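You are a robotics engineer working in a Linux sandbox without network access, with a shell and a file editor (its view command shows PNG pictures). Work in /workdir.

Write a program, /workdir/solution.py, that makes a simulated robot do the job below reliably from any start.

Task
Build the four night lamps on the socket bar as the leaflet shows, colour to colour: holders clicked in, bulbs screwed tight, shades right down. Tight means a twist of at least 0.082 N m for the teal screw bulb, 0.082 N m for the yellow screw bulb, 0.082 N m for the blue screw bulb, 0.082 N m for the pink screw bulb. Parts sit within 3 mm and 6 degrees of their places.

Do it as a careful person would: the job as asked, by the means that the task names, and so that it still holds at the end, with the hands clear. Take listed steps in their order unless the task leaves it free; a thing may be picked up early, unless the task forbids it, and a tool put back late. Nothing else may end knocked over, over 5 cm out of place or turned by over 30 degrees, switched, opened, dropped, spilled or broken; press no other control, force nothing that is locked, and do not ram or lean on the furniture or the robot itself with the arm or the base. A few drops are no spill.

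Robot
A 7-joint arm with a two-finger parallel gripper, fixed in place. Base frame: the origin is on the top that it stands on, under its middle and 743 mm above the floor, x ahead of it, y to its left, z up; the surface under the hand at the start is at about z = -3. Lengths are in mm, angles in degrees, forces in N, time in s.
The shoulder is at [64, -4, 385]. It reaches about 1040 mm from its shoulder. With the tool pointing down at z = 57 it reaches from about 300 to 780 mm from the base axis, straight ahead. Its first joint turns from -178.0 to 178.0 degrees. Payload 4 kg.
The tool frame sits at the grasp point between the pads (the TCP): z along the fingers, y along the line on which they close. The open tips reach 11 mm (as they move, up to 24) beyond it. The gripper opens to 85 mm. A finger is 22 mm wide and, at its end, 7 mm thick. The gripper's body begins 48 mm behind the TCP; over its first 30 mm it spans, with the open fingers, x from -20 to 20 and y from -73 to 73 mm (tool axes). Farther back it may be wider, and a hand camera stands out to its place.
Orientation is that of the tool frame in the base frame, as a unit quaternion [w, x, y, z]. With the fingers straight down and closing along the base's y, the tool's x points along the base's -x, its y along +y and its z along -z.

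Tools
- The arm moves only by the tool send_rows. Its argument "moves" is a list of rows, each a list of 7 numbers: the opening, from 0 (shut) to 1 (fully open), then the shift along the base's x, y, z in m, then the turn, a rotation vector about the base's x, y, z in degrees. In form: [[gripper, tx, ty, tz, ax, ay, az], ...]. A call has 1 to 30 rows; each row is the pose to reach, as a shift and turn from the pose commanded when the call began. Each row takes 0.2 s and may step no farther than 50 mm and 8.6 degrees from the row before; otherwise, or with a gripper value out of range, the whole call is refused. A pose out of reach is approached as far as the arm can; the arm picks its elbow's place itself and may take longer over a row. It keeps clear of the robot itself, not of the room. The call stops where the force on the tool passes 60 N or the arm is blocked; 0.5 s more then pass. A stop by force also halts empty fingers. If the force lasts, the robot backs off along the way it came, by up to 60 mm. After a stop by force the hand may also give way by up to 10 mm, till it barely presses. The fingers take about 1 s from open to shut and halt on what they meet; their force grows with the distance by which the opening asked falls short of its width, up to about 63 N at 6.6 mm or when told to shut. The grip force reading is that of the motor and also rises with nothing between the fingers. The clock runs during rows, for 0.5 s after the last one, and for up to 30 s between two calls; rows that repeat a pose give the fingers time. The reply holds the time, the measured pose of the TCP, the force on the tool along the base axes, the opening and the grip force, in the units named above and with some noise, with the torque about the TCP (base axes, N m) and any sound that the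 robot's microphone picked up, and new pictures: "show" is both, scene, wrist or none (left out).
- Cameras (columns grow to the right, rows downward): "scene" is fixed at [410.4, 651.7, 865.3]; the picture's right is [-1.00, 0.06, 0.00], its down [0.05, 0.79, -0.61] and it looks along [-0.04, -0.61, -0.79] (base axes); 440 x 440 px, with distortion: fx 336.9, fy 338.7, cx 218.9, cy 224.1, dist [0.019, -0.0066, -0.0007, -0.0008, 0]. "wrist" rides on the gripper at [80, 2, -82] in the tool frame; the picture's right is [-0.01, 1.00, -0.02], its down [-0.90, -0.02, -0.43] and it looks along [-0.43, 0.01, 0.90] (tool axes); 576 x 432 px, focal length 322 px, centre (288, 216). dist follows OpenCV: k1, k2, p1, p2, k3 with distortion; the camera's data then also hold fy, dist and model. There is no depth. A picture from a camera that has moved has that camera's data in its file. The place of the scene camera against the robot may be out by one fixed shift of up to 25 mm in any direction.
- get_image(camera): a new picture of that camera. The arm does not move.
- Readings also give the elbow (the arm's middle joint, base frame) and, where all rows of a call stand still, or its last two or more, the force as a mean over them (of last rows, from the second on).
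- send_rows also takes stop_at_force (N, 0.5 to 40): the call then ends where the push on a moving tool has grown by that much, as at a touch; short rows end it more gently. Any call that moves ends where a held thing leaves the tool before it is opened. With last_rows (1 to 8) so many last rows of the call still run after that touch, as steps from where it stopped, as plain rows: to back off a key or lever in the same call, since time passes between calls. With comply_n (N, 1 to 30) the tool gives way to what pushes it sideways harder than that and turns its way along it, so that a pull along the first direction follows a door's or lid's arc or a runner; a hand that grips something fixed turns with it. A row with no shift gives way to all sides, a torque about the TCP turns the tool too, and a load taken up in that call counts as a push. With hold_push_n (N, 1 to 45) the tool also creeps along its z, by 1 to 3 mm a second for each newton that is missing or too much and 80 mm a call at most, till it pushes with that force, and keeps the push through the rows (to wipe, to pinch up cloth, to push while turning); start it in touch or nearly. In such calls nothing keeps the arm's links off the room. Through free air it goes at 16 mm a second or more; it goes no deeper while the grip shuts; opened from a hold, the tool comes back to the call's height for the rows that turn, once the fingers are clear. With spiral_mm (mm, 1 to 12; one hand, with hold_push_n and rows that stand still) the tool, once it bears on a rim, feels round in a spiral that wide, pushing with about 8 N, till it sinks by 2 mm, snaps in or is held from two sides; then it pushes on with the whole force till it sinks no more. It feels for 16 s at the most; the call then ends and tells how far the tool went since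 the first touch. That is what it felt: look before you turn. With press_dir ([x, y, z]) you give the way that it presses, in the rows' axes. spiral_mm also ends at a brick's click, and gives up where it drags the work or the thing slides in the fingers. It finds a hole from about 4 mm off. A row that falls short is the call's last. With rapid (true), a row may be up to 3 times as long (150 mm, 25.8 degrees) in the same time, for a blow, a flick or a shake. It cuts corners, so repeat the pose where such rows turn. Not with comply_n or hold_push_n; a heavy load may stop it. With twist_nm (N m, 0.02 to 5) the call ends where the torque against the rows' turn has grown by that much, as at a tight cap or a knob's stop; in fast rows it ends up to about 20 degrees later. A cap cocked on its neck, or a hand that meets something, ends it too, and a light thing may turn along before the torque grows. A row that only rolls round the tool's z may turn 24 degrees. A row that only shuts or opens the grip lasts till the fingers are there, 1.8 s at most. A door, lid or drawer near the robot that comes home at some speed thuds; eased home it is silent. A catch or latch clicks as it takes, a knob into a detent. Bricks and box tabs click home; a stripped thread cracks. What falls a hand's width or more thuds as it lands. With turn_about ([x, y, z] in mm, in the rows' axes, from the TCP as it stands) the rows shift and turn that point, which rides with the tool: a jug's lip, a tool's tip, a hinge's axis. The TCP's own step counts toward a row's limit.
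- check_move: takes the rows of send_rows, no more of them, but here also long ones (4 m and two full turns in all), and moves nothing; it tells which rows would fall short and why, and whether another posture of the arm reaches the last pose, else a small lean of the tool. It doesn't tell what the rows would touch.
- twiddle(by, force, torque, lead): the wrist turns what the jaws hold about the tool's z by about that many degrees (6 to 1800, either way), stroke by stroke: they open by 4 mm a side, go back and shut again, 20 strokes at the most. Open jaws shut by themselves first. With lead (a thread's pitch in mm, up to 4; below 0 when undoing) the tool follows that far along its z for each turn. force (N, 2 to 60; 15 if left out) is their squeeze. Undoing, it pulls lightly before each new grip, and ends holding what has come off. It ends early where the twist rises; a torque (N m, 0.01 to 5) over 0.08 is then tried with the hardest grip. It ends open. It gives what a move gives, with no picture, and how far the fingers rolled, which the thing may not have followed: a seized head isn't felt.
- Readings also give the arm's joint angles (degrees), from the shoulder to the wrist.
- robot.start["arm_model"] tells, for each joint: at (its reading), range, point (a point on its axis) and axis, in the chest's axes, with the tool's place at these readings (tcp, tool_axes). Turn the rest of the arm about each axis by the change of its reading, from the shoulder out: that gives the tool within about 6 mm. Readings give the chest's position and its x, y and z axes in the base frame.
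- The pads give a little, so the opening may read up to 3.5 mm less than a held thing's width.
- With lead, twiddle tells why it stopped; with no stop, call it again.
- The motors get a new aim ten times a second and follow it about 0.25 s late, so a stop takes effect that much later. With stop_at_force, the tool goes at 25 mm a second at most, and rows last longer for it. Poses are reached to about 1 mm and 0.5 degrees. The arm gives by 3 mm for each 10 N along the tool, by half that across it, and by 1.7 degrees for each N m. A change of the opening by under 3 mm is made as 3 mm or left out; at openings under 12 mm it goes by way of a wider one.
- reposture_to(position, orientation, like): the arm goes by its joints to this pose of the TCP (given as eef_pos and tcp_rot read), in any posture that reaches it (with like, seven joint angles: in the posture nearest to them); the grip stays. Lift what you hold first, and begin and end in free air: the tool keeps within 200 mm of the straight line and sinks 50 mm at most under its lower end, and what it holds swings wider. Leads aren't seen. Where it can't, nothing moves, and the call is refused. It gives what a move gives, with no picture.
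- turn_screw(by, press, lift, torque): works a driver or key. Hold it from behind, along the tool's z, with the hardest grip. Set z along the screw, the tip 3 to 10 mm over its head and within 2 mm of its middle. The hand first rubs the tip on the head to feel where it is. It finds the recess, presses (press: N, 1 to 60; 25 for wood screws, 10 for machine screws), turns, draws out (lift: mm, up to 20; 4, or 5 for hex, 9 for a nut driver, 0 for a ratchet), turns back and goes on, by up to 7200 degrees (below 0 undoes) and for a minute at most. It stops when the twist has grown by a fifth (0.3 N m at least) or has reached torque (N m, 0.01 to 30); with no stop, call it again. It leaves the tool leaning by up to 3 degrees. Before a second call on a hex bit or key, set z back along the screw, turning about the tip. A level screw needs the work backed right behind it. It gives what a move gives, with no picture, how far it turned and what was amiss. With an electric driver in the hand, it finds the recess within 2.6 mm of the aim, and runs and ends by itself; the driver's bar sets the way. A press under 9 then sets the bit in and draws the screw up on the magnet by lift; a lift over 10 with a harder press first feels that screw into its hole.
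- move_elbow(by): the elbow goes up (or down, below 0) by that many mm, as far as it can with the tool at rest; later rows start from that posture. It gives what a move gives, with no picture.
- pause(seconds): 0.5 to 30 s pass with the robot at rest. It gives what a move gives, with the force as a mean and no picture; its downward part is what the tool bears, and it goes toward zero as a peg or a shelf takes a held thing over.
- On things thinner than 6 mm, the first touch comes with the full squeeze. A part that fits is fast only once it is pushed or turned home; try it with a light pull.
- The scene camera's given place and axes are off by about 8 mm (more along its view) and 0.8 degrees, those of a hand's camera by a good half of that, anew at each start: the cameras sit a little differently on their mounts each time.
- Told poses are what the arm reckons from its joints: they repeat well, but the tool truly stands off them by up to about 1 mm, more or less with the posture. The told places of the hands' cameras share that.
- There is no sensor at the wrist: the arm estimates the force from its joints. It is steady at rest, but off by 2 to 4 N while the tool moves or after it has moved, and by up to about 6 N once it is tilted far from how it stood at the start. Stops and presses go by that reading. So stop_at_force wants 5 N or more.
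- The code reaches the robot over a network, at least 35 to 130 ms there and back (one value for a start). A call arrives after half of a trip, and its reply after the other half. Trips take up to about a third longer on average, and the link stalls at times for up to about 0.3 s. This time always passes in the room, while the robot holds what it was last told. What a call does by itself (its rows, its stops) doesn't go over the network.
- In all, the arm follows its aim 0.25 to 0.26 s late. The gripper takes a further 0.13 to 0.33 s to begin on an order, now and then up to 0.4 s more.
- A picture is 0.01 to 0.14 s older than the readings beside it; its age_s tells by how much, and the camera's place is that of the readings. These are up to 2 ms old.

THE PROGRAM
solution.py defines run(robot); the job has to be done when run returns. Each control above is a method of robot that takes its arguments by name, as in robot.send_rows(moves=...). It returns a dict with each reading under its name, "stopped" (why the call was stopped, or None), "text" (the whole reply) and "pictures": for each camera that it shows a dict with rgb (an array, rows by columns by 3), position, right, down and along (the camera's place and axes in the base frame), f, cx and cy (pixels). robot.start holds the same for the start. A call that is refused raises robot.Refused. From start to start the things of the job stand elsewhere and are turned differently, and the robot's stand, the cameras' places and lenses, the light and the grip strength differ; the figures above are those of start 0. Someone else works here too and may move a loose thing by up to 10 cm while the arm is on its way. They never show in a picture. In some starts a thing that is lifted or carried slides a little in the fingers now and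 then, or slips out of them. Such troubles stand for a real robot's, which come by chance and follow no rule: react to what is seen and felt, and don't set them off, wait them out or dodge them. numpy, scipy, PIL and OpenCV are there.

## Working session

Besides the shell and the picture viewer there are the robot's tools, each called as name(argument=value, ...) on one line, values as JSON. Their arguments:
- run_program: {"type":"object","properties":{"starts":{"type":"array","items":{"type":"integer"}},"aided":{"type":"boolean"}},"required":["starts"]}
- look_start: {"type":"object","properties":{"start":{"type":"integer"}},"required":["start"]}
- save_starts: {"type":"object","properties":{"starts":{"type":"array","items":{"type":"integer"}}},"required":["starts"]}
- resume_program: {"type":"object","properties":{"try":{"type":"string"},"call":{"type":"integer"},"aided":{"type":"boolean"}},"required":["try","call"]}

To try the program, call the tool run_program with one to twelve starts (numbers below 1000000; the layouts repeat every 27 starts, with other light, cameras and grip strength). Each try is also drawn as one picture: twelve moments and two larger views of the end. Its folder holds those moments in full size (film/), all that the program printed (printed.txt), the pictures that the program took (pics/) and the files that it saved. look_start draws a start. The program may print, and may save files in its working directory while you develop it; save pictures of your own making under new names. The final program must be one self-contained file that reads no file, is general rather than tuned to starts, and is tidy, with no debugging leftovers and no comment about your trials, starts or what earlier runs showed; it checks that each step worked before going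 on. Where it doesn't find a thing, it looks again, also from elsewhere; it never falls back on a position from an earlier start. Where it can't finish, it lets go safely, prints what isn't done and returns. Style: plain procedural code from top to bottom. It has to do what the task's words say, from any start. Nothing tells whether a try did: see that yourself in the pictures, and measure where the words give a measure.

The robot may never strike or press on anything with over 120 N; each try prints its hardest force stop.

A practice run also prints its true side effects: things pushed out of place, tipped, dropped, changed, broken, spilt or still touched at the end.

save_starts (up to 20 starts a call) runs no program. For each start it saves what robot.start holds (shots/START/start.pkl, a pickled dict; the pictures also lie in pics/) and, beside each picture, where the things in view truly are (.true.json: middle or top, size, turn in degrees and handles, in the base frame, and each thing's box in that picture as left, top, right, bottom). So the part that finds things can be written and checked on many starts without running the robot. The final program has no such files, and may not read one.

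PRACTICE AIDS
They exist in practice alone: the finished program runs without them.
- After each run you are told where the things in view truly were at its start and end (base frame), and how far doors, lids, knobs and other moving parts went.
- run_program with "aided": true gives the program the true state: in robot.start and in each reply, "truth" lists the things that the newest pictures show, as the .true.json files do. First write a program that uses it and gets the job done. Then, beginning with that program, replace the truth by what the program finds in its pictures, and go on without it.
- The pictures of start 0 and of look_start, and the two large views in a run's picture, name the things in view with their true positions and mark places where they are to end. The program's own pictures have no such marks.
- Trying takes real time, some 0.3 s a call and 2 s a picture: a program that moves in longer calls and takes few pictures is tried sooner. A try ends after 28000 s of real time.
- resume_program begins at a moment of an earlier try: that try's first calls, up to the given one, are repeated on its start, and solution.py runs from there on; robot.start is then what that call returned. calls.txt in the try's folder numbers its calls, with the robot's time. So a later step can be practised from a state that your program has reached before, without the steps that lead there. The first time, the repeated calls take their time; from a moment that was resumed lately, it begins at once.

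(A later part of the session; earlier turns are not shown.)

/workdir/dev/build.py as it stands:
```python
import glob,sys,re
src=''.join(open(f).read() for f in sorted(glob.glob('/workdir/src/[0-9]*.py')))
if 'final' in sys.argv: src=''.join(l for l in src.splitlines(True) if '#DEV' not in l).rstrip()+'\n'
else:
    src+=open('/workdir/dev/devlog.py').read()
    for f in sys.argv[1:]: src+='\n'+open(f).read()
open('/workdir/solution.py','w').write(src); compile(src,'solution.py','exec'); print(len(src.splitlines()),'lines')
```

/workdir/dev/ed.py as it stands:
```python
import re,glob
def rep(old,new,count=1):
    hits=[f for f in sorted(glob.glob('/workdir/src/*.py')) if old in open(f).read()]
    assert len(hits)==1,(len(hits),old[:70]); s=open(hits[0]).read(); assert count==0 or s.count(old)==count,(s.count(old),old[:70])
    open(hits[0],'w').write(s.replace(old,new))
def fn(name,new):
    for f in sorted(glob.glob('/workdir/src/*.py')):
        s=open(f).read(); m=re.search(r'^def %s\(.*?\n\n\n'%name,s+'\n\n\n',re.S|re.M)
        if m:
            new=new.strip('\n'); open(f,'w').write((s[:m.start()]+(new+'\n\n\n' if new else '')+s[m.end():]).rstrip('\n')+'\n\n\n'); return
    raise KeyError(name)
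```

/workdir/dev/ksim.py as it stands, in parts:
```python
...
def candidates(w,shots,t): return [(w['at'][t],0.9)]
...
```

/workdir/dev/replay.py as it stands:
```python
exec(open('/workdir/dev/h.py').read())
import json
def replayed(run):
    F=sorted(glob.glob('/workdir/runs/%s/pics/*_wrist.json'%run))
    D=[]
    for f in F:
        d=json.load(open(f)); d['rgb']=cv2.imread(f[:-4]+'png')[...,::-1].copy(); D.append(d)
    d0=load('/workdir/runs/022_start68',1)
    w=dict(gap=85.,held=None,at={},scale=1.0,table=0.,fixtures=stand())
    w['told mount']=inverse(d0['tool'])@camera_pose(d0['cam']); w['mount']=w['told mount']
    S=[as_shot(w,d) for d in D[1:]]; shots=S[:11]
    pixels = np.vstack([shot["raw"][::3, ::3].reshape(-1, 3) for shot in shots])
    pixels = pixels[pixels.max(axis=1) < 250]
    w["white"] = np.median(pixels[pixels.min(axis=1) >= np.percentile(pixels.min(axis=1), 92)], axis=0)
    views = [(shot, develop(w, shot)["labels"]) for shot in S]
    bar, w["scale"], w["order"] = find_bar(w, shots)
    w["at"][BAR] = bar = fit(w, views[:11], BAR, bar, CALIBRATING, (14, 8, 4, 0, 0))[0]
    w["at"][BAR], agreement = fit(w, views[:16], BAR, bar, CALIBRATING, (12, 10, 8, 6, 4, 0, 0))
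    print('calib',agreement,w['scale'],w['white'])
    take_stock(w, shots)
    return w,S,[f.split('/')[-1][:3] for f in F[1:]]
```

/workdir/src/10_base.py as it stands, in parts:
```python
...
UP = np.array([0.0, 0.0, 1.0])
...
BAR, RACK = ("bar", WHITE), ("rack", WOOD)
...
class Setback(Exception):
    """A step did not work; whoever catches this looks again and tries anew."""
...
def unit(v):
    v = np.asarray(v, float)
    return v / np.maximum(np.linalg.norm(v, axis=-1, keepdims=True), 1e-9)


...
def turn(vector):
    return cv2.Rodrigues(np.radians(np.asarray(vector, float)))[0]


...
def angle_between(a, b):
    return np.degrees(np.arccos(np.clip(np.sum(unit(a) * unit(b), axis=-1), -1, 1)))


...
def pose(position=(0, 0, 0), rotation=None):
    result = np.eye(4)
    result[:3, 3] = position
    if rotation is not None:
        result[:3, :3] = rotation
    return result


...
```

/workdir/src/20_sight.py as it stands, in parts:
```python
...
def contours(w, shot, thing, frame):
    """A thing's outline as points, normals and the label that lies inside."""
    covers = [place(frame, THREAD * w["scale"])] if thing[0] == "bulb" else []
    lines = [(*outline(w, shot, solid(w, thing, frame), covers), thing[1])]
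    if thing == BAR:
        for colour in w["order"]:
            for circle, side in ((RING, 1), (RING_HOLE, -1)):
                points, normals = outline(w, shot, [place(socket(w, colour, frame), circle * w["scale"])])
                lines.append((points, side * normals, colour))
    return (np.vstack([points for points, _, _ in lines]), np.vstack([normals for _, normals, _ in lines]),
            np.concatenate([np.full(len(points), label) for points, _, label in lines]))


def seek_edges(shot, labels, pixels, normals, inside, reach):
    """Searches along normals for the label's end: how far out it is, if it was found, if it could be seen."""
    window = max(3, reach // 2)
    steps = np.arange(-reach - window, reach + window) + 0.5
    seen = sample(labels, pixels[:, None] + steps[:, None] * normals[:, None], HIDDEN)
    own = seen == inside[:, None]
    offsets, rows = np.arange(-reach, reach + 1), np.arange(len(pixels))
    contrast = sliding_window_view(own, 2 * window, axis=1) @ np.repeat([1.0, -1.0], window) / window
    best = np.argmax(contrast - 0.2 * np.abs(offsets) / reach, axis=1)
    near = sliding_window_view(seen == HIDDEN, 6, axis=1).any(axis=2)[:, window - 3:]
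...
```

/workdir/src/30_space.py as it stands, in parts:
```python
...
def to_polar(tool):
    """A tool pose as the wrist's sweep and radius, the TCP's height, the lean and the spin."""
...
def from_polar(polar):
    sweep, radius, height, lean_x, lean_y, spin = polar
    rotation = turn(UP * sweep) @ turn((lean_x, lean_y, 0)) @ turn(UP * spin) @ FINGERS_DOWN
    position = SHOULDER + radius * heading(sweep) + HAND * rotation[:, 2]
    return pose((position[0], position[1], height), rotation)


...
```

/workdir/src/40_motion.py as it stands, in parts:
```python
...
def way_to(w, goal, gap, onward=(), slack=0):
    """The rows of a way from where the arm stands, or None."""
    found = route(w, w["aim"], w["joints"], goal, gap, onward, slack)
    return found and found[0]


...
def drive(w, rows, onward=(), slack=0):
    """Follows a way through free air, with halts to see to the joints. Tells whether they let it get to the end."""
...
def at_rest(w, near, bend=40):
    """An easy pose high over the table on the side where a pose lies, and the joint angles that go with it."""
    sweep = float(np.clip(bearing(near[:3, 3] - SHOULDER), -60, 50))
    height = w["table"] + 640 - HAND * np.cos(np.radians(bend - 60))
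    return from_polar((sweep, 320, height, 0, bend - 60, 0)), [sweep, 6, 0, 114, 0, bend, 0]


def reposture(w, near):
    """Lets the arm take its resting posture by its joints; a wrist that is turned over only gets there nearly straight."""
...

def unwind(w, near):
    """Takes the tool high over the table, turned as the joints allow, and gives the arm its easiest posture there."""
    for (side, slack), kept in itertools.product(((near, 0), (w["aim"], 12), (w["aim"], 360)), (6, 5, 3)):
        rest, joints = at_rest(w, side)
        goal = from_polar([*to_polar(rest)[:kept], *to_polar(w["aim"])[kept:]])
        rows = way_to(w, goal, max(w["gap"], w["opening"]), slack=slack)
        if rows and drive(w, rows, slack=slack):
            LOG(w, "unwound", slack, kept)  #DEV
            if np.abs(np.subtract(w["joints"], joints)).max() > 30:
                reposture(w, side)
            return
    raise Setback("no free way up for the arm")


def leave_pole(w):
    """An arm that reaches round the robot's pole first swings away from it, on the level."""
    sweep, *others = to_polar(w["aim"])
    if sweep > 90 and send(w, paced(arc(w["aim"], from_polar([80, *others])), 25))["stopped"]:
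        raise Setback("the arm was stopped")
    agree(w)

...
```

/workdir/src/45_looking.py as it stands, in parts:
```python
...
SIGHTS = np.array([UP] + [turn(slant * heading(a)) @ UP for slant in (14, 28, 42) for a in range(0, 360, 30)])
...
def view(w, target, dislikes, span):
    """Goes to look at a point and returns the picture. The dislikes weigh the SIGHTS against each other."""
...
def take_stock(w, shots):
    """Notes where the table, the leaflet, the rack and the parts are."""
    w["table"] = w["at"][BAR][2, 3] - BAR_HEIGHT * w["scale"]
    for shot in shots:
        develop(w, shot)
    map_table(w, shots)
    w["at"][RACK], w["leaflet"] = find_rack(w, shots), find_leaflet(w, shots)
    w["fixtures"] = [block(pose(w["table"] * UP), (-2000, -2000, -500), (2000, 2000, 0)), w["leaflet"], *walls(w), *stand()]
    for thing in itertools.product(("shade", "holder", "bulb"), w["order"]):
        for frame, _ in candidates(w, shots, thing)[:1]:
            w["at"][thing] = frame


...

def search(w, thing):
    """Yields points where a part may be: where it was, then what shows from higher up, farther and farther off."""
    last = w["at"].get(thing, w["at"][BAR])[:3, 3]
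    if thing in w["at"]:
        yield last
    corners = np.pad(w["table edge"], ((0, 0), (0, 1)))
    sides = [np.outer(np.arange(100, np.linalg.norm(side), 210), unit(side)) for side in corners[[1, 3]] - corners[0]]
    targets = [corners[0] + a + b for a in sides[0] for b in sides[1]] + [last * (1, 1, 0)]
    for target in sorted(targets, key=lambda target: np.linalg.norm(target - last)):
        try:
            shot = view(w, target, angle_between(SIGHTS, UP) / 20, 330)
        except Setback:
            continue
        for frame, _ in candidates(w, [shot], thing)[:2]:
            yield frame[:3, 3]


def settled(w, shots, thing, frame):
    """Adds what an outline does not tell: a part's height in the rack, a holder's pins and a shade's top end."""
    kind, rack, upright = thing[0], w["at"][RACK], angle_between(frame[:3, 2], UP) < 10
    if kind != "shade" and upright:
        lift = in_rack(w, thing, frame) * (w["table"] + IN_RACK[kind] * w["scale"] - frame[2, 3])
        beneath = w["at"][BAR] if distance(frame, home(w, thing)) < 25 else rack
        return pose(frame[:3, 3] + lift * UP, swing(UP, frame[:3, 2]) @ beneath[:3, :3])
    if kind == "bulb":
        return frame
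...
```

```bash
cd /workdir && cat > /tmp/e.py <<'EOF'
exec(open('/workdir/dev/ed.py').read())
rep('''    for thing in itertools.product(("shade", "holder", "bulb"), w["order"]):
        for frame, _ in candidates(w, shots, thing)[:1]:
            w["at"][thing] = frame
''','''    for colour in w["order"]:
        note_parts(w, shots, colour)


def note_parts(w, shots, colour):
    """Notes where one colour's parts are. Holder and bulb look alike from afar, so each gets first choice in turn."""
    others, trials = {thing: frame for thing, frame in w["at"].items() if thing[1] != colour}, []
    for kinds in (("shade", "holder", "bulb"), ("shade", "bulb", "holder")):
        w["at"], total = dict(others), 0.0
        for kind in kinds:
            for frame, agreement in candidates(w, shots, (kind, colour))[:1]:
                w["at"][kind, colour] = frame
                total += agreement
        trials.append((total, w["at"]))
    LOG(w, "parts", colour, [round(float(total), 2) for total, _ in trials])  #DEV
    w["at"] = max(trials, key=lambda trial: trial[0])[1]
''')
fn('search','''
def search(w, thing):
    """Yields points where a part may be: where it was, then what shows from higher up, farther and farther off.

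    A holder that shows nowhere may have been taken for its bulb, so that bulb's place comes last.
    """
    last, bulb = w["at"].get(thing, w["at"][BAR])[:3, 3], ("bulb", thing[1])
    if thing in w["at"]:
        yield last
    corners = np.pad(w["table edge"], ((0, 0), (0, 1)))
    sides = [np.outer(np.arange(100, np.linalg.norm(side), 210), unit(side)) for side in corners[[1, 3]] - corners[0]]
    targets = [corners[0] + a + b for a in sides[0] for b in sides[1]] + [last * (1, 1, 0)]
    for target in sorted(targets, key=lambda target: np.linalg.norm(target - last)):
        try:
            shot = view(w, target, angle_between(SIGHTS, UP) / 20, 330)
        except Setback:
            unwind(w, w["aim"])
            continue
        for frame, _ in candidates(w, [shot], thing)[:2]:
            yield frame[:3, 3]
    if thing[0] == "holder" and bulb in w["at"]:
        mistaken, w["at"][bulb] = w["at"][bulb], pose(last)
        yield mistaken[:3, 3]
        w["at"][bulb] = mistaken
''')
fn('unwind','''
def unwind(w, near):
    """Takes the tool high over the table, turned as the joints allow, and gives the arm its easiest posture there."""
    for (side, slack), kept in itertools.product(((near, 0), (w["aim"], 12), (w["aim"], 360)), (6, 5, 3)):
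        rest, joints = at_rest(w, side)
        goal = from_polar([*to_polar(rest)[:kept], *to_polar(w["aim"])[kept:]])
        rows = way_to(w, goal, max(w["gap"], w["opening"]), slack=slack)
        try:
            is_up = rows and drive(w, rows, slack=slack)
        except Setback:
            if w["reply"]["stopped"]:
                raise
            is_up = w["tool"][2, 3] > w["table"] + 280
        if is_up:
            LOG(w, "unwound", slack, kept)  #DEV
            if np.abs(np.subtract(w["joints"], joints)).max() > 30:
                reposture(w, side)
            return
    raise Setback("no free way up for the arm")
''')
EOF
python3 /tmp/e.py
cat > /tmp/t.py <<'EOF'
exec(open('/workdir/dev/replay.py').read())
import multiprocessing as mp, io, contextlib
cv2.setNumThreads(1)
def job(run):
    out=[]
    global LOG
    def LOG(w,*a):
        if a[0]=='parts': out.append(a[2])
    with contextlib.redirect_stdout(io.StringIO()):
        try: w,S,N=replayed(run)
        except Exception as e: return run,repr(e)
    s=' '.join('%s%d(%d,%d,%d)'%(t[0][0],t[1],*w['at'][t][:3,3]) for t in sorted(w['at']) if t[0] in ('holder','bulb'))
    return run,out,len(w['at']),s,w['table edge'].round().astype(int).tolist()
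runs=[r.split('/')[-1] for r in sorted(glob.glob('/workdir/runs/02[34]_*'))]
with mp.Pool(min(8,mp.cpu_count())) as p:
    for r in p.map(job,runs): print(r[0],r[1],r[2:3], r[3] if '1013' in r[0] else '', r[4:] if r[0][-1] in '037' else '')
EOF
time OMP_NUM_THREADS=1 python3 /tmp/t.py
```

```text
023_start1000 [[2.21, 2.21], [1.95, 1.95], [2.45, 2.45], [2.33, 2.33]] (14,)  ([[-227, -430], [585, -553], [772, 685], [-39, 808]],)
023_start1001 [[2.28, 2.28], [2.15, 2.15], [2.45, 2.45], [2.39, 2.39]] (14,)  
023_start1002 [[2.33, 2.33], [2.15, 2.15], [2.42, 2.42], [2.4, 2.4]] (14,)  
023_start1003 [[2.23, 2.23], [2.34, 2.34], [2.42, 2.42], [2.35, 2.35]] (14,)  ([[-301, -184], [399, -606], [1046, 465], [345, 888]],)
023_start1004 [[2.28, 2.28], [2.28, 2.28], [2.41, 2.41], [2.41, 2.41]] (14,)  
023_start1005 [[2.29, 2.29], [2.07, 2.07], [2.26, 2.26], [2.36, 2.36]] (14,)  
023_start1006 [[2.24, 2.24], [2.23, 2.23], [2.42, 2.42], [2.28, 2.28]] (14,)  
023_start1007 [[2.25, 2.25], [1.61, 1.61], [2.38, 2.38], [2.38, 2.38]] (13,)  ([[-235, -360], [572, -500], [785, 733], [-22, 873]],)
023_start1008 [[2.18, 2.18], [2.34, 2.34], [2.32, 2.32], [2.28, 2.28]] (14,)  
023_start1009 [[2.24, 2.24], [2.41, 2.41], [2.32, 2.32], [2.31, 2.31]] (14,)  
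023_start1010 [[2.28, 2.28], [2.1, 2.1], [2.25, 2.25], [2.37, 2.37]] (14,)  ([[-286, -233], [408, -661], [1061, 401], [367, 828]],)
023_start1011 [[2.14, 2.14], [2.39, 2.39], [2.38, 2.38], [2.3, 2.3]] (14,)  
024_start1012 [[2.28, 2.28], [2.19, 2.19], [2.52, 2.52], [2.35, 2.35]] (14,)  
024_start1013 [[2.31, 2.31], [2.3, 2.3], [2.17, 2.17], [2.11, 2.11]] (14,) b0(298,563,13) b1(156,536,35) b2(388,561,3) b3(220,604,3) h0(211,454,30) h1(406,398,7) h2(152,456,31) h3(269,451,32) ([[-216, -426], [602, -460], [655, 793], [-163, 827]],)
024_start1014 [[2.2, 2.2], [2.29, 2.29], [2.4, 2.4], [2.24, 2.24]] (14,)  
024_start1015 [[2.14, 2.14], [2.31, 2.31], [2.25, 2.25], [2.35, 2.35]] (14,)  
024_start1016 [[2.17, 2.17], [2.18, 2.18], [2.35, 2.35], [2.35, 2.35]] (14,)  
024_start1017 [[2.21, 2.21], [2.18, 2.18], [2.37, 2.37], [2.34, 2.34]] (14,)  ([[-213, -313], [582, -512], [886, 705], [91, 904]],)
024_start1018 [[2.23, 2.23], [2.15, 2.15], [2.36, 2.36], [2.43, 2.43]] (14,)  
024_start1019 [[2.19, 2.19], [2.36, 2.36], [2.4, 2.4], [2.37, 2.37]] (14,)  
024_start1020 [[2.26, 2.26], [2.12, 2.12], [2.4, 2.4], [2.33, 2.33]] (14,)  ([[-446, -138], [-13, -831], [1048, -168], [616, 524]],)
024_start1021 [[2.27, 2.27], [2.14, 2.14], [2.1, 2.1], [2.39, 2.39]] (14,)  
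024_start1022 [[1.93, 1.93], [2.06, 2.06], [2.14, 2.14], [2.26, 2.26]] (14,)  
024_start1023 [[2.22, 2.22], [2.33, 2.33], [2.4, 2.4], [2.34, 2.34]] (14,)  ([[-225, -315], [584, -445], [782, 792], [-26, 922]],)
real	2m11.142s
user	4m7.778s
sys	0m3.922s
```

```bash
cd /workdir && python3 dev/build.py && python3 dev/flakes.py | grep -v "unused local"; cat dev/lg.sh; cat dev/resume.py; wc -l solution.py
```

```text
1930 lines
unused ['run', 'wall']
longest 130
#!/bin/bash
# lg.sh run pattern before after
grep -v "candidates\|ERR ('bar" /workdir/runs/$1/log.txt | grep -B$3 -A$4 -- "$2" | sed "s/the force on the tool changed by as much as was asked.*/FORCE/; s/{'stop_at_force': \([0-9]*\)}/saf\1/; s/, 'press_dir': \[0, 0, -1\]//; s/  */ /g" | cut -c1-${5:-190}
import pickle as _p2, base64 as _b64
def revived(robot):
    robot.start={'arm_model':{'at': [14.97, 22.49, -23.87, 106.18, 11.08, 53.67, 136.06], 'range': [[-175.0, 175.0], [-126.0, 126.0], [-175.0, 175.0], [2.0, 145.0], [-175.0, 175.0], [-117.0, 117.0], [-175.0, 175.0]], 'point': [[60.0, 0.0, -128.3], [61.4, -5.2, 0.0], [140.8, 9.4, 194.4], [214.7, 35.2, 389.8], [331.9, 156.5, 267.1], [393.3, 215.6, 204.2], [393.0, 215.7, 36.8]], 'axis': [[0.0, 0.0, 1.0], [-0.2583, 0.9661, 0.0], [-0.3695, -0.0988, -0.9239], [-0.5974, 0.7869, 0.1548], [-0.5806, -0.5575, 0.5934], [-0.6926, 0.7213, 0.0001], [0.0008, 0.0007, 1.0]], 'slides': [False, False, False, False, False, False, False], 'tcp': [392.9, 215.6, -105.3], 'tool_axes': [[-1.0, 0.0017, 0.0008], [0.0017, 1.0, -0.0007], [-0.0008, -0.0007, -1.0]]},**robot.start,**robot.get_image(camera='wrist')}
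    w=new_world(robot); keep={k:w[k] for k in('robot','reply','tool','aim','gap','joints','force')}
    w.update(_p2.loads(_b64.b64decode(_STATE))); w.update(keep); w['opening']=w['gap']; w['bare']=w['bare'].astype(float)
    return w
1930 solution.py
```

run_program(starts=[1013,1007,1012], aided=true)

```text
start 1013: the program ran to its end; ended at 3006 s after 1653 calls; force stops 3, the hardest at 89 N; side effects: none; picture: runs/028_start1013/film.png
truly, at the start (base frame, mm): socket bar middle [231.0, 184.0, 6.0], turned -90.0 degrees; teal mini shade middle [298.0, -335.0, 22.0], turned -33.0 degrees; yellow mini shade middle [182.0, -104.0, 30.0], turned -100.0 degrees; blue mini shade middle [180.0, -317.0, 22.0], turned -105.0 degrees; pink mini shade middle [307.0, -126.0, 30.0], turned 31.0 degrees; teal plug-in holder middle [212.0, 454.0, 26.0], turned -92.0 degrees; teal screw bulb middle [307.0, 564.0, 12.0], turned -67.0 degrees; yellow plug-in holder middle [406.0, 406.0, 11.0], turned -31.0 degrees; blue plug-in holder middle [154.0, 456.0, 26.0], turned -92.0 degrees; blue screw bulb middle [385.0, 567.0, 4.0], turned 123.0 degrees; pink plug-in holder middle [271.0, 452.0, 26.0], turned -92.0 degrees; pink screw bulb middle [227.0, 607.0, 4.0], turned 24.0 degrees; night lamp leaflet middle [453.0, 164.0, 115.0], turned -91.0 degrees; bulb board middle [243.0, 492.0, 4.0], turned -92.0 degrees
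truly, at the end (base frame, mm): socket bar middle [489.0, -278.0, 6.0], turned -121.0 degrees; teal mini shade middle [349.0, -453.0, 22.0], turned -43.0 degrees; yellow mini shade middle [142.0, -105.0, 30.0], turned -113.0 degrees; blue mini shade middle [466.0, -317.0, 66.0], turned -122.0 degrees; pink mini shade middle [418.0, -395.0, 66.0], turned 59.0 degrees; teal plug-in holder middle [560.0, -161.0, 31.0], turned -121.0 degrees; teal screw bulb middle [560.0, -161.0, 66.0], turned 57.0 degrees; yellow plug-in holder middle [597.0, 69.0, 11.0], turned 61.0 degrees; blue screw bulb middle [465.0, -317.0, 66.0], turned 123.0 degrees; pink plug-in holder middle [418.0, -395.0, 31.0], turned -121.0 degrees; pink screw bulb middle [418.0, -395.0, 66.0], turned -71.0 degrees; shade board middle [182.0, -175.0, -4.0], turned -109.0 degrees
truly, parts that move: brown mailer left inner wall turns from 90 (shut) to 0 (open) degrees: 0 at the start, 0 to 0 on the way, 0 at the end; brown mailer left wall top turns from 90 (shut) to 0 (open) degrees: 0 at the start, 0 to 0 on the way, 0 at the end; brown mailer left back ear turns from 90 (shut) to 0 (open) degrees: 0 at the start, 0 to 0 on the way, 0 at the end; brown mailer left outer wall turns from 90 (shut) to 0 (open) degrees: -0 at the start, -0 to -0 on the way, -0 at the end; brown mailer left lid wing turns from 90 (shut) to 0 (open) degrees: 0 at the start, 0 to 0 on the way, 0 at the end
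yellow holder: no free way for the arm
yellow holder: the arm did not get there (stopped in row 8: the force on the tool passed its limit at 70 N (the readings are from after the stop))
yellow holder: the arm did not get there (stopped in row 7: the force on the tool passed its limit at 83 N (the readings are from after the stop))
yellow holder: the arm did not get there (stopped in row 5: the force on the tool passed its limit at 89 N (the readings are from after the stop))
yellow holder: the arm did not get there (out of reach)
yellow holder: the arm did not get there (out of reach)
teal holder: no free way for the arm
teal holder: the fingers met something
teal holder: the fingers met something
teal holder: no free way for the arm
yellow holder: no place to look from
yellow holder: no place to look from
yellow holder: no place to look from
yellow holder: no place to look from
yellow holder: no place to look from
yellow holder: no place to look from
yellow holder: no place to look from
yellow holder: no place to look from
yellow holder: no place to look from
yellow holder: no place to look from
yellow holder: no place to look from
yellow holder: no place to look from
yellow holder: no place to look from
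yellow holder: no place to look from
yellow holder: no place to look from
yellow holder: no place to look from
pink bulb: it has moved
teal shade: it is nowhere to be seen
teal shade: it is nowhere to be seen
teal shade: it is nowhere to be seen
Not done: yellow holder, yellow bulb, teal shade, yellow shade

start 1007: the program ran to its end; ended at 1357 s after 752 calls; force stops 0; side effects: none; picture: runs/028_start1007/film.png
truly, at the start (base frame, mm): socket bar middle [270.0, 190.0, 9.0], turned -103.0 degrees; teal mini shade middle [327.0, -118.0, 34.0], turned 82.0 degrees; yellow mini shade middle [175.0, -86.0, 34.0], turned -104.0 degrees; blue mini shade middle [160.0, -305.0, 25.0], turned -116.0 degrees; pink mini shade middle [301.0, -251.0, 34.0], turned -13.0 degrees; teal plug-in holder middle [300.0, 454.0, 29.0], turned -100.0 degrees; teal screw bulb middle [381.0, 612.0, 6.0], turned 39.0 degrees; yellow plug-in holder middle [488.0, 427.0, 13.0], turned -75.0 degrees; yellow screw bulb middle [253.0, 547.0, 30.0], turned 26.0 degrees; blue plug-in holder middle [239.0, 465.0, 29.0], turned -100.0 degrees; blue screw bulb middle [510.0, 510.0, 6.0], turned 99.0 degrees; pink plug-in holder middle [360.0, 444.0, 29.0], turned -100.0 degrees; pink screw bulb middle [314.0, 537.0, 30.0], turned -121.0 degrees; bulb board middle [337.0, 490.0, 6.0], turned -100.0 degrees
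truly, at the end (base frame, mm): socket bar middle [270.0, 190.0, 9.0], turned -103.0 degrees; teal mini shade middle [303.0, 330.0, 72.0], turned 77.0 degrees; yellow mini shade middle [281.0, 237.0, 71.0], turned -103.0 degrees; blue mini shade middle [259.0, 144.0, 72.0], turned -103.0 degrees; pink mini shade middle [238.0, 50.0, 71.0], turned -13.0 degrees; teal screw bulb middle [303.0, 330.0, 72.0], turned 94.0 degrees; yellow screw bulb middle [281.0, 237.0, 72.0], turned 91.0 degrees; blue screw bulb middle [259.0, 144.0, 72.0], turned 130.0 degrees; pink screw bulb middle [237.0, 51.0, 72.0], turned -60.0 degrees; night lamp leaflet middle [506.0, 145.0, 127.0], turned -98.0 degrees; bulb board middle [337.0, 490.0, 6.0], turned -100.0 degrees
truly, parts that move: brown mailer left inner wall turns from 90 (shut) to 0 (open) degrees: 0 at the start, 0 to 0 on the way, 0 at the end
All four lamps are built.

start 1012: the program ran to its end; ended at 1644 s after 965 calls; force stops 0; side effects: none; picture: runs/028_start1012/film.png
truly, at the start (base frame, mm): socket bar middle [287.0, 90.0, 16.0], turned -102.0 degrees; teal mini shade middle [273.0, -395.0, 32.0], turned -23.0 degrees; yellow mini shade middle [221.0, -172.0, 42.0], turned -103.0 degrees; blue mini shade middle [124.0, -335.0, 37.0], turned 75.0 degrees; pink mini shade middle [345.0, -230.0, 42.0], turned 126.0 degrees; teal plug-in holder middle [329.0, 368.0, 37.0], turned -99.0 degrees; teal screw bulb middle [446.0, 516.0, 13.0], turned -133.0 degrees; yellow plug-in holder middle [453.0, 349.0, 37.0], turned 81.0 degrees; yellow screw bulb middle [280.0, 462.0, 38.0], turned 126.0 degrees; blue plug-in holder middle [267.0, 378.0, 37.0], turned -99.0 degrees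; blue screw bulb middle [519.0, 507.0, 13.0], turned 71.0 degrees; pink plug-in holder middle [391.0, 358.0, 37.0], turned -99.0 degrees; pink screw bulb middle [323.0, 537.0, 13.0], turned -150.0 degrees; night lamp leaflet middle [556.0, 62.0, 140.0], turned -99.0 degrees; shade board middle [266.0, -232.0, 5.0], turned -99.0 degrees
truly, at the end (base frame, mm): socket bar middle [288.0, 91.0, 16.0], turned -102.0 degrees; teal mini shade middle [319.0, 233.0, 80.0], turned -12.0 degrees; yellow mini shade middle [298.0, 138.0, 80.0], turned -103.0 degrees; blue mini shade middle [277.0, 44.0, 80.0], turned 78.0 degrees; pink mini shade middle [256.0, -52.0, 80.0], turned 167.0 degrees; teal screw bulb middle [319.0, 234.0, 80.0], turned -93.0 degrees; yellow screw bulb middle [298.0, 138.0, 80.0], turned 126.0 degrees; blue screw bulb middle [277.0, 44.0, 80.0], turned 65.0 degrees; pink screw bulb middle [256.0, -52.0, 80.0], turned -12.0 degrees; night lamp leaflet middle [556.0, 62.0, 140.0], turned -99.0 degrees
truly, parts that move: brown mailer left inner wall turns from 90 (shut) to 0 (open) degrees: 0 at the start, 0 to 0 on the way, 0 at the end
looking round: no free way for the arm
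All four lamps are built.
```

```bash
cd /workdir && grep -n "SETBACK\|=====" runs/028_start1013/log.txt | head -30 | cut -c1-200; echo; grep -v "candidates" runs/028_start1013/log.txt | awk '/=====/{f=1} f' | sed "s/  */ /g" | head -90 | cut -c1-230
```

```text
79:  # [55|61|15|p16] ===== yellow holder 7
122:  # [126|132|27|p21] ===== yellow holder 6
171:  # [168|183|30|p26] SETBACK no free way for the arm
172:  # [168|183|30|p26] ===== yellow holder 5
244:  # [280|319|39|p37] ===== yellow holder 4
287:  # [330|376|48|p44] SETBACK the arm did not get there (stopped in row 8: the force on the tool passed its limit at 70 N (the readings are from after the stop))
288:  # [330|376|48|p44] ===== yellow holder 3
294:  # [334|384|49|p45] SETBACK the arm did not get there (stopped in row 7: the force on the tool passed its limit at 83 N (the readings are from after the stop))
295:  # [334|384|49|p45] ===== yellow holder 2
301:  # [338|392|49|p46] SETBACK the arm did not get there (stopped in row 5: the force on the tool passed its limit at 89 N (the readings are from after the stop))
302:  # [338|392|49|p46] ===== yellow holder 1
307:  # [342|399|50|p47] SETBACK the arm did not get there (out of reach)
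308:  # [342|399|50|p47] ===== yellow holder 0
313:  # [347|410|50|p48] SETBACK the arm did not get there (out of reach)
314:  # [347|410|50|p48] ===== teal holder 7
399:  # [445|536|60|p55] SETBACK no free way for the arm
400:  # [445|536|60|p55] ===== teal holder 6
460:  # [538|640|88|p61] ===== teal holder 5
493:  # [570|664|91|p66] SETBACK the fingers met something
494:  # [570|664|91|p66] ===== teal holder 4
528:  # [605|692|94|p71] SETBACK the fingers met something
529:  # [605|692|94|p71] ===== teal holder 3
616:  # [725|814|103|p96] SETBACK no free way for the arm
617:  # [725|814|103|p96] ===== teal holder 2
682:  # [802|885|115|p105] ===== teal holder 1
732:  # [861|944|117|p111] ===== teal holder 0
744:  # [880|957|118|p113] ===== blue holder 7
793:  # [954|1038|124|p118] ===== blue holder 6
803:  # [966|1047|124|p120] ===== pink holder 7
848:  # [1032|1133|129|p125] ===== pink holder 6

 # [55|61|15|p16] ===== yellow holder 7
 . t64 n2 [268.3, 79.7, 153.4] e [-0.4 0.2 -0. ] J [-30, 39, -51, 137, 39, 29, 87] F [-0.6, 1.5, 0.3] T 0.1 g85.0 85.2 0.1 
 # [66|68|16|p16] elbow [-12.5, 30.0, -24.9, 138.3, 3.7, 23.0, 126.2] 0.26
 . t70 n17 [406.5, 378.7, 97.4] e [-0.4 -0. -0.4] J [51, 53, -6, 86, 24, 49, 47] F [-1.0, -0.2, -0.1] T 0.15 g85.0 85.2 0.0 
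 . t76 n25 [383.7, 426.2, 91.8] e [ 0.7 -0.2 -0.3] J [59, 63, 15, 64, -13, 71, -42] F [-0.6, 0.0, 0.5] T 0.09 g85.0 85.2 0.1 
 . t79 n7 [347.0, 378.1, 76.8] e [0.1 0.3 0.4] J [58, 49, 2, 129, -9, -28, -33] F [0.2, -0.5, 0.8] T 0.06 g85.0 85.2 0.2 
 . t82 n5 [334.7, 361.3, 53.6] e [-0.1 -0. 0.5] J [60, 61, 3, 139, -7, -60, -36] F [-0.3, 0.6, 0.5] T 0.09 g85.0 85.2 0.1 
 . t85 n8 [354.2, 394.9, 81.7] e [0.5 0.6 0.1] J [78, 51, 24, 103, -9, 24, -19] F [-1.7, -0.3, -0.6] T 0.09 g85.0 85.2 0.1 
 . t87 n4 [356.8, 406.8, 85.9] e [0.4 0.2 0.7] J [78, 59, 25, 82, -4, 52, -17] F [-1.5, -0.5, 0.1] T 0.09 g85.0 85.2 0.1 
 ERR ('holder', 1) at [406. 399. 8.] err [ 0.1 0.9 -1.4] tilt 104.5/105 yawerr -0.4
 # [88|87|17|p20] elbow [75.5, 58.4, 19.9, 82.5, 1.5, 52.7, -21.6] 0.76
 # [88|87|17|p20] no plan of 0 bad 0 0
 # [88|87|17|p20] no plan of 0 bad 0 0
 # [88|94|23|p20] plan 4.21 of 12 bad 0 0 pick [-56. 286. 19. 45. -24. 55.] put [ 4. 344. 60. 44. 32. -54.] 27.31 45.31 [-64. 74. -9. 128. 48. -57. 23.] [-10. 69. -18. 121. -42. 36. -8.]
 # [88|94|24|p20] plan 4.23 of 8 bad 0 0 pick [ 2. 233. 16. -46. -37. -45.] put [ 13. 362. 62. 36. 28. -52.] 27.31 45.31 [ 9. 84. 8. 132. -42. -78. -30.] [ 5. 62. -10. 120. -44. 39. -7.]
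 # [88|96|25|p20] plan 4.12 of 7 bad 0 0 pick [-50. 248. 19. 36. -36. 51.] put [ 52. 554. 60. 2. 54. -2.] 27.31 45.31 [-56. 77. -6. 134. 34. -71. 34.] [ 37. 76. -27. 78. 20. 86. -20.]
 # [88|96|25|p20] plan 4.83 of 9 bad 0 0 pick [-59. 490. 19. 48. 17. 103.] put [ 90. 435. 60. -35. 41. 40.] 27.31 45.31 [-70. 74. -17. 91. -43. 47. 145.] [ 79. 68. -16. 104. 48. 70. -5.]
 # [88|96|26|p20] plan 5.87 of 11 bad 0 0 pick [-47. 658. 19. 31. 41. 136.] put [ 90. 435. 60. -35. 41. 40.] 27.31 45.31 [-51. 86. -12. 45. -17. 91. 141.] [ 93. 66. 5. 105. 33. 59. 10.]
 # [88|97|26|p20] plan 7.99 of 67 bad 0 0 pick [ 58. 581. 25. -14. 10. 29.] put [-37. 549. 25. 15. 14. -2.] 36.79 54.79 [61. 65. 6. 76. 11. 50. 21.] [-23. 65. 25. 84. -45. 59. 31.]
 . t101 n14 [398.2, 408.5, 69.5] e [-0.2 0.4 -0.1] J [61, 59, 5, 77, 11, 53, 21] F [-1.1, -0.6, 0.1] T 0.2 g54.8 55.3 0.0 
 # [101|104|26|p21] last look 0.49 [ 0.06 0.08 -0.04]
 ERR ('holder', 1) at [406. 399. 8.] err [ 0.1 0.9 -1.4] tilt 104.5/105 yawerr -0.4
 . t104 n11 {'stop_at_force': 12} [404.2, 407.6, 24.9] e [ 0.1 -0.3 -0.1] J [60, 64, 5, 76, 12, 49, 20] F [-0.7, 0.0, -0.1] T 0.21 g54.8 55.3 0.1 
 . t106 n1 [404.1, 407.8, 25.3] e [-0. -0.1 0.3] J [60, 64, 5, 76, 12, 49, 20] F [-0.8, 0.0, 0.2] T 0.21 g28.8 36.4 71.6 
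 . t107 n1 [404.2, 407.8, 25.3] e [ 0.1 -0.1 0.3] J [60, 64, 5, 76, 12, 49, 20] F [-0.8, 0.0, 0.1] T 0.2 g28.8 36.4 71.8 
 . t109 n7 [403.7, 408.5, 70.2] e [-0.4 0.6 0.2] J [60, 60, 4, 76, 12, 54, 21] F [-1.1, -0.4, -1.3] T 0.13 g28.8 36.4 70.9 IH [-1.7 -0.5 -0.1] t104/105
 . t120 n50 [488.7, -224.0, 55.9] e [ 0.3 -0.2 0.5] J [-23, 61, 24, 84, -42, 60, 28] F [-0.9, 0.3, 0.5] T 0.03 g28.8 36.4 71.2 IH [-0.1 -0.2 -1.4] t105/107
 . t124 n12 {'stop_at_force': 9} [488.0, -223.6, 25.3] e [-0.4 0.2 -0.1] J [-24, 64, 23, 84, -43, 57, 30] F [-0.9, 0.3, 0.6] T 0.02 g28.8 36.4 71.2 IH [ 0. 0.4 -1.2] t105/106
 . t125 n1 [488.0, -223.7, 25.2] e [-0.4 0.1 -0.2] J [-24, 64, 23, 84, -43, 57, 30] F [-0.9, 0.3, 0.8] T 0.02 g46.4 46.4 0.2 
 . t126 n5 [488.4, -223.4, 70.4] e [0.1 0.4 0. ] J [-23, 59, 24, 85, -41, 61, 27] F [-0.7, -0.3, 0.2] T -0.08 g46.4 46.4 0.0 
 # [126|132|27|p21] ===== yellow holder 6
 . t128 n4 [467.3, -206.3, 97.7] e [ 0.4 -0.2 -0.5] J [-17, 53, 28, 93, -40, 57, 24] F [-2.5, 0.8, -0.6] T -0.03 g46.4 46.4 0.1 
 . t129 n1 [467.3, -206.3, 97.7] e [ 0.3 -0.1 -0.3] J [-17, 53, 28, 93, -40, 57, 24] F [-2.6, 0.7, -0.5] T -0.03 g85.0 85.2 0.0 
 . t132 n10 [445.5, -174.4, 81.8] e [-0.1 -0.1 0.6] J [18, 52, 36, 119, -23, 11, 31] F [-0.8, -0.7, -0.6] T 0.22 g85.0 85.2 0.1 
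 . t135 n9 [457.0, -165.5, 80.4] e [-0.3 -0. -0.4] J [-11, 45, 2, 128, -45, -16, 1] F [-0.9, -1.0, -0.5] T 0.15 g85.0 85.2 0.0 
 . t137 n8 [467.8, -160.4, 80.7] e [ 0.2 -0.4 0.4] J [-37, 53, -27, 135, -36, -42, -42] F [-1.2, -0.4, 0.4] T 0.18 g85.0 85.2 0.0 
 . t140 n5 [479.1, -180.4, 91.8] e [-0. -0.2 0.2] J [-10, 45, 21, 111, -42, 25, -15] F [-1.8, 0.8, -0.4] T 0.03 g85.0 85.2 0.0 
 . t141 n5 [485.2, -196.0, 100.1] e [-0. 0.5 0. ] J [-17, 53, 21, 89, -28, 56, -8] F [-1.0, 1.0, 0.5] T 0.01 g85.0 85.2 0.1 
 ERR ('holder', 1) at [ 486. -216. 10.] err [1.3 0.1 0.9] tilt 106.3/105 yawerr -3.8
 # [141|145|28|p25] plan 4.61 of 12 bad 0 0 pick [ -8. 230. 17. -30. -43. -36.] put [ 5. 343. 60. 44. 31. -54.] 27.31 45.31 [ -5. 80. 3. 136. -27. -82. -24.] [ 25. 70. 26. 122. -72. 73. 20.]
 . t144 n6 [476.4, -205.7, 75.9] e [-0.9 0.5 -0.7] J [-9, 48, 9, 126, -31, -18, -4] F [-0.6, 0.0, 0.3] T 0.26 g45.3 45.2 0.0 
 . t146 n5 [466.5, -197.8, 61.5] e [ 0.1 0. -0.6] J [0, 72, 9, 141, -25, -76, -29] F [-0.2, -1.6, -1.3] T 0.3 g45.3 45.2 0.1 
 # [146|149|28|p26] last look 0.79 [0.81 0.73 0.01]
 ERR ('holder', 1) at [ 486. -216. 10.] err [1.3 0.1 0.9] tilt 106.3/105 yawerr -3.8
 . t148 n11 {'stop_at_force': 12} [466.7, -197.6, 17.1] e [ 0. 0. -0.] J [0, 80, 9, 136, -26, -78, -30] F [-1.5, -0.6, -0.4] T 0.3 g45.3 45.2 0.0 
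 . t151 n1 [466.6, -197.6, 17.1] e [-0.1 0. -0. ] J [0, 80, 9, 136, -26, -78, -30] F [-1.5, -0.6, -0.3] T 0.31 g19.3 26.4 90.7 
 . t152 n1 [466.6, -197.6, 17.1] e [-0.1 0. -0. ] J [0, 80, 9, 136, -26, -78, -30] F [-1.5, -0.6, -0.3] T 0.29 g19.3 26.4 91.1 
 . t154 n7 [466.3, -198.0, 62.6] e [-0.4 -0.4 0.5] J [0, 72, 10, 141, -25, -75, -29] F [-0.6, -0.4, 0.0] T 0.12 g19.3 26.4 90.8 IH [-1.8 1.9 0.1] t107/106
 . t158 n14 [435.3, -57.1, 241.7] e [-0.3 0.4 -0.6] J [-33, 17, -36, 130, -130, -23, 89] F [-0.1, -1.8, -0.7] T 0.28 g19.3 26.4 91.5 IH [-2.5 0.1 0.8] t72/71
 # [158|166|28|p26] foreseen [ 43. 20. 59. 133. -41. 21. 3.]
 # [158|166|28|p26] replanning True
 # [158|166|29|p26] replanning False
 . t164 n21 [334.1, 326.6, 339.1] e [ 0.4 0.4 -0.2] J [-7, 24, -76, 113, -139, -46, 141] F [-0.4, 0.4, 0.0] T 0.06 g19.3 26.4 91.3 IH [-2.6 -0.3 0.7] t74/73
 # [164|175|29|p26] unwound 0 6
 # [164|176|29|p26] reposture refused
 # [164|176|29|p26] reposture refused
 # [164|176|30|p26] replanning False
 . t166 n3 [334.2, 326.3, 339.1] e [ 0.5 0.1 -0.2] J [-7, 24, -76, 113, -139, -46, 141] F [-0.3, 0.5, -0.1] T 0.06 g19.3 26.4 90.5 IH [-2.5 -0.6 0.7] t74/73
 # [166|179|30|p26] unwound 0 6
 # [166|179|30|p26] reposture refused
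 # [166|179|30|p26] reposture refused
 # [166|180|30|p26] replanning False
 . t168 n3 [334.2, 326.3, 339.1] e [ 0.5 0.1 -0.2] J [-7, 24, -76, 113, -139, -46, 141] F [-0.4, 0.5, 0.0] T 0.05 g19.3 26.4 91.2 IH [-2.5 -0.6 0.7] t74/73
 # [168|182|30|p26] unwound 0 6
 # [168|183|30|p26] reposture refused
 # [168|183|30|p26] reposture refused
 # [168|183|30|p26] SETBACK no free way for the arm
 # [168|183|30|p26] ===== yellow holder 5
 . t169 n1 [334.2, 326.3, 339.1] e [ 0.3 0. -0.1] J [-7, 24, -76, 113, -139, -46, 141] F [-0.3, 0.5, 0.0] T 0.06 g19.3 26.4 90.9 IH [-2.5 -0.6 0.7] t74/73
 # [169|185|31|p27] in hand 0.8783186 0.8783186 [-0. 0. 0.] 0
 ERR ('holder', 1) at [345. 340. 319.] err [1.3 0.9 1.6] tilt 73.8/73 yawerr 3.3
 . t184 n45 [459.7, -215.6, 201.8] e [-0.8 -0.6 0.2] J [-90, 54, -64, 134, -41, -22, 96] F [-1.0, -1.2, 0.1] T 0.26 g19.3 26.4 91.4 IH [-3.3 0.4 0.4] t96/95
 # [189|217|34|p27] elbow [-59.0, 33.5, -14.2, 135.6, 53.4, -28.3, -6.8] 1.33
 . t191 n7 [459.5, -215.9, 50.5] e [-1. -0.9 -0.7] J [-50, 61, -2, 133, 37, -51, 16] F [-1.5, -0.5, -1.2] T 0.22 g19.3 26.4 91.9 IH [-3.6 1. -0.3] t96/95
 . t194 n12 {'stop_at_force': 9} [460.7, -216.1, 23.8] e [ 0.2 -1.1 2.6] J [-49, 66, -1, 131, 36, -54, 18] F [-1.6, -1.0, 3.5] T 0.21 g19.3 26.4 91.4 IH [-4.2 0.8 -0.2] t96/95
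 . t195 n1 [460.6, -216.0, 23.6] e [ 0.1 -1. 2.4] J [-49, 66, -1, 131, 36, -54, 18] F [-1.7, -0.9, -0.6] T 0.22 g36.4 36.4 0.4 
 . t198 n5 [460.2, -214.6, 66.5] e [-0.4 1.4 -2.1] J [-50, 59, -3, 134, 38, -49, 15] F [-1.1, -1.0, -0.6] T 0.07 g36.4 36.4 0.0 
 . t198 n1 [460.1, -214.7, 66.5] e [-0.1 -0.1 0. ] J [-50, 58, -3, 134, 38, -49, 15] F [-1.2, -1.1, -0.6] T 0.08 g36.4 36.4 0.1 
 . t200 n5 [460.0, -214.4, 111.2] e [-0.2 0.2 -0.3] J [-52, 50, -5, 136, 40, -43, 10] F [-0.1, -0.5, -2.7] T 0.14 g36.4 36.0 0.0 
 . t202 n5 [439.6, -200.2, 285.2] e [-0.8 -0.4 0.3] J [-75, 21, -54, 121, 30, 25, -19] F [-1.4, -0.4, -0.4] T 0.16 g36.4 36.4 0.0 
 . t203 n3 [435.5, -200.9, 338.7] e [ 0.2 0.4 -0.6] J [-75, 15, -56, 113, 23, 39, -21] F [-0.2, -0.3, -0.3] T 0.0 g36.4 36.4 0.0 
 # [203|232|34|p27] unwound 0 6
 # [207|234|34|p27] reposture [-29.1, 7.7, -0.7, 115.3, -0.1, 36.9, 0.3]
 . t209 n8 [469.4, -208.0, 101.3] e [-0.3 0.4 -1.3] J [-30, 52, -2, 87, -1, 54, 8] F [-1.1, 0.8, 0.4] T 0.12 g36.4 36.4 0.1 
 . t211 n1 [469.4, -208.0, 101.2] e [-0.2 0.3 -1. ] J [-30, 52, -2, 87, -1, 54, 8] F [-1.0, 0.8, 0.4] T 0.12 g85.0 85.2 0.1 
 . t213 n9 [427.6, -192.3, 80.2] e [-0.7 -0.1 -0.4] J [10, 51, 33, 134, 18, -19, 13] F [-0.2, 0.0, 0.3] T 0.15 g85.0 85.2 0.1 
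 . t214 n1 [427.9, -192.3, 79.9] e [-0.4 -0.1 -0.7] J [10, 51, 33, 134, 17, -19, 13] F [-0.3, 0.0, 0.3] T 0.17 g85.0 85.2 0.1 
 . t218 n15 [434.1, -179.8, 79.7] e [-0.2 -0.3 -0. ] J [-53, 51, -16, 136, 18, -29, -35] F [-1.6, 0.4, -1.1] T 0.12 g85.0 85.2 0.1 
 . t220 n4 [459.1, -163.5, 217.1] e [-0.1 0.1 0.3] J [-16, 24, 1, 117, 13, 27, -54] F [-1.3, 0.2, -0.5] T 0.12 g85.0 85.2 0.1 
 . t221 n2 [464.2, -161.8, 232.2] e [-0.3 0.3 0.2] J [-12, 24, 3, 114, 15, 32, -57] F [-0.7, -0.6, 0.3] T 0.01 g85.0 85.2 0.0 
```

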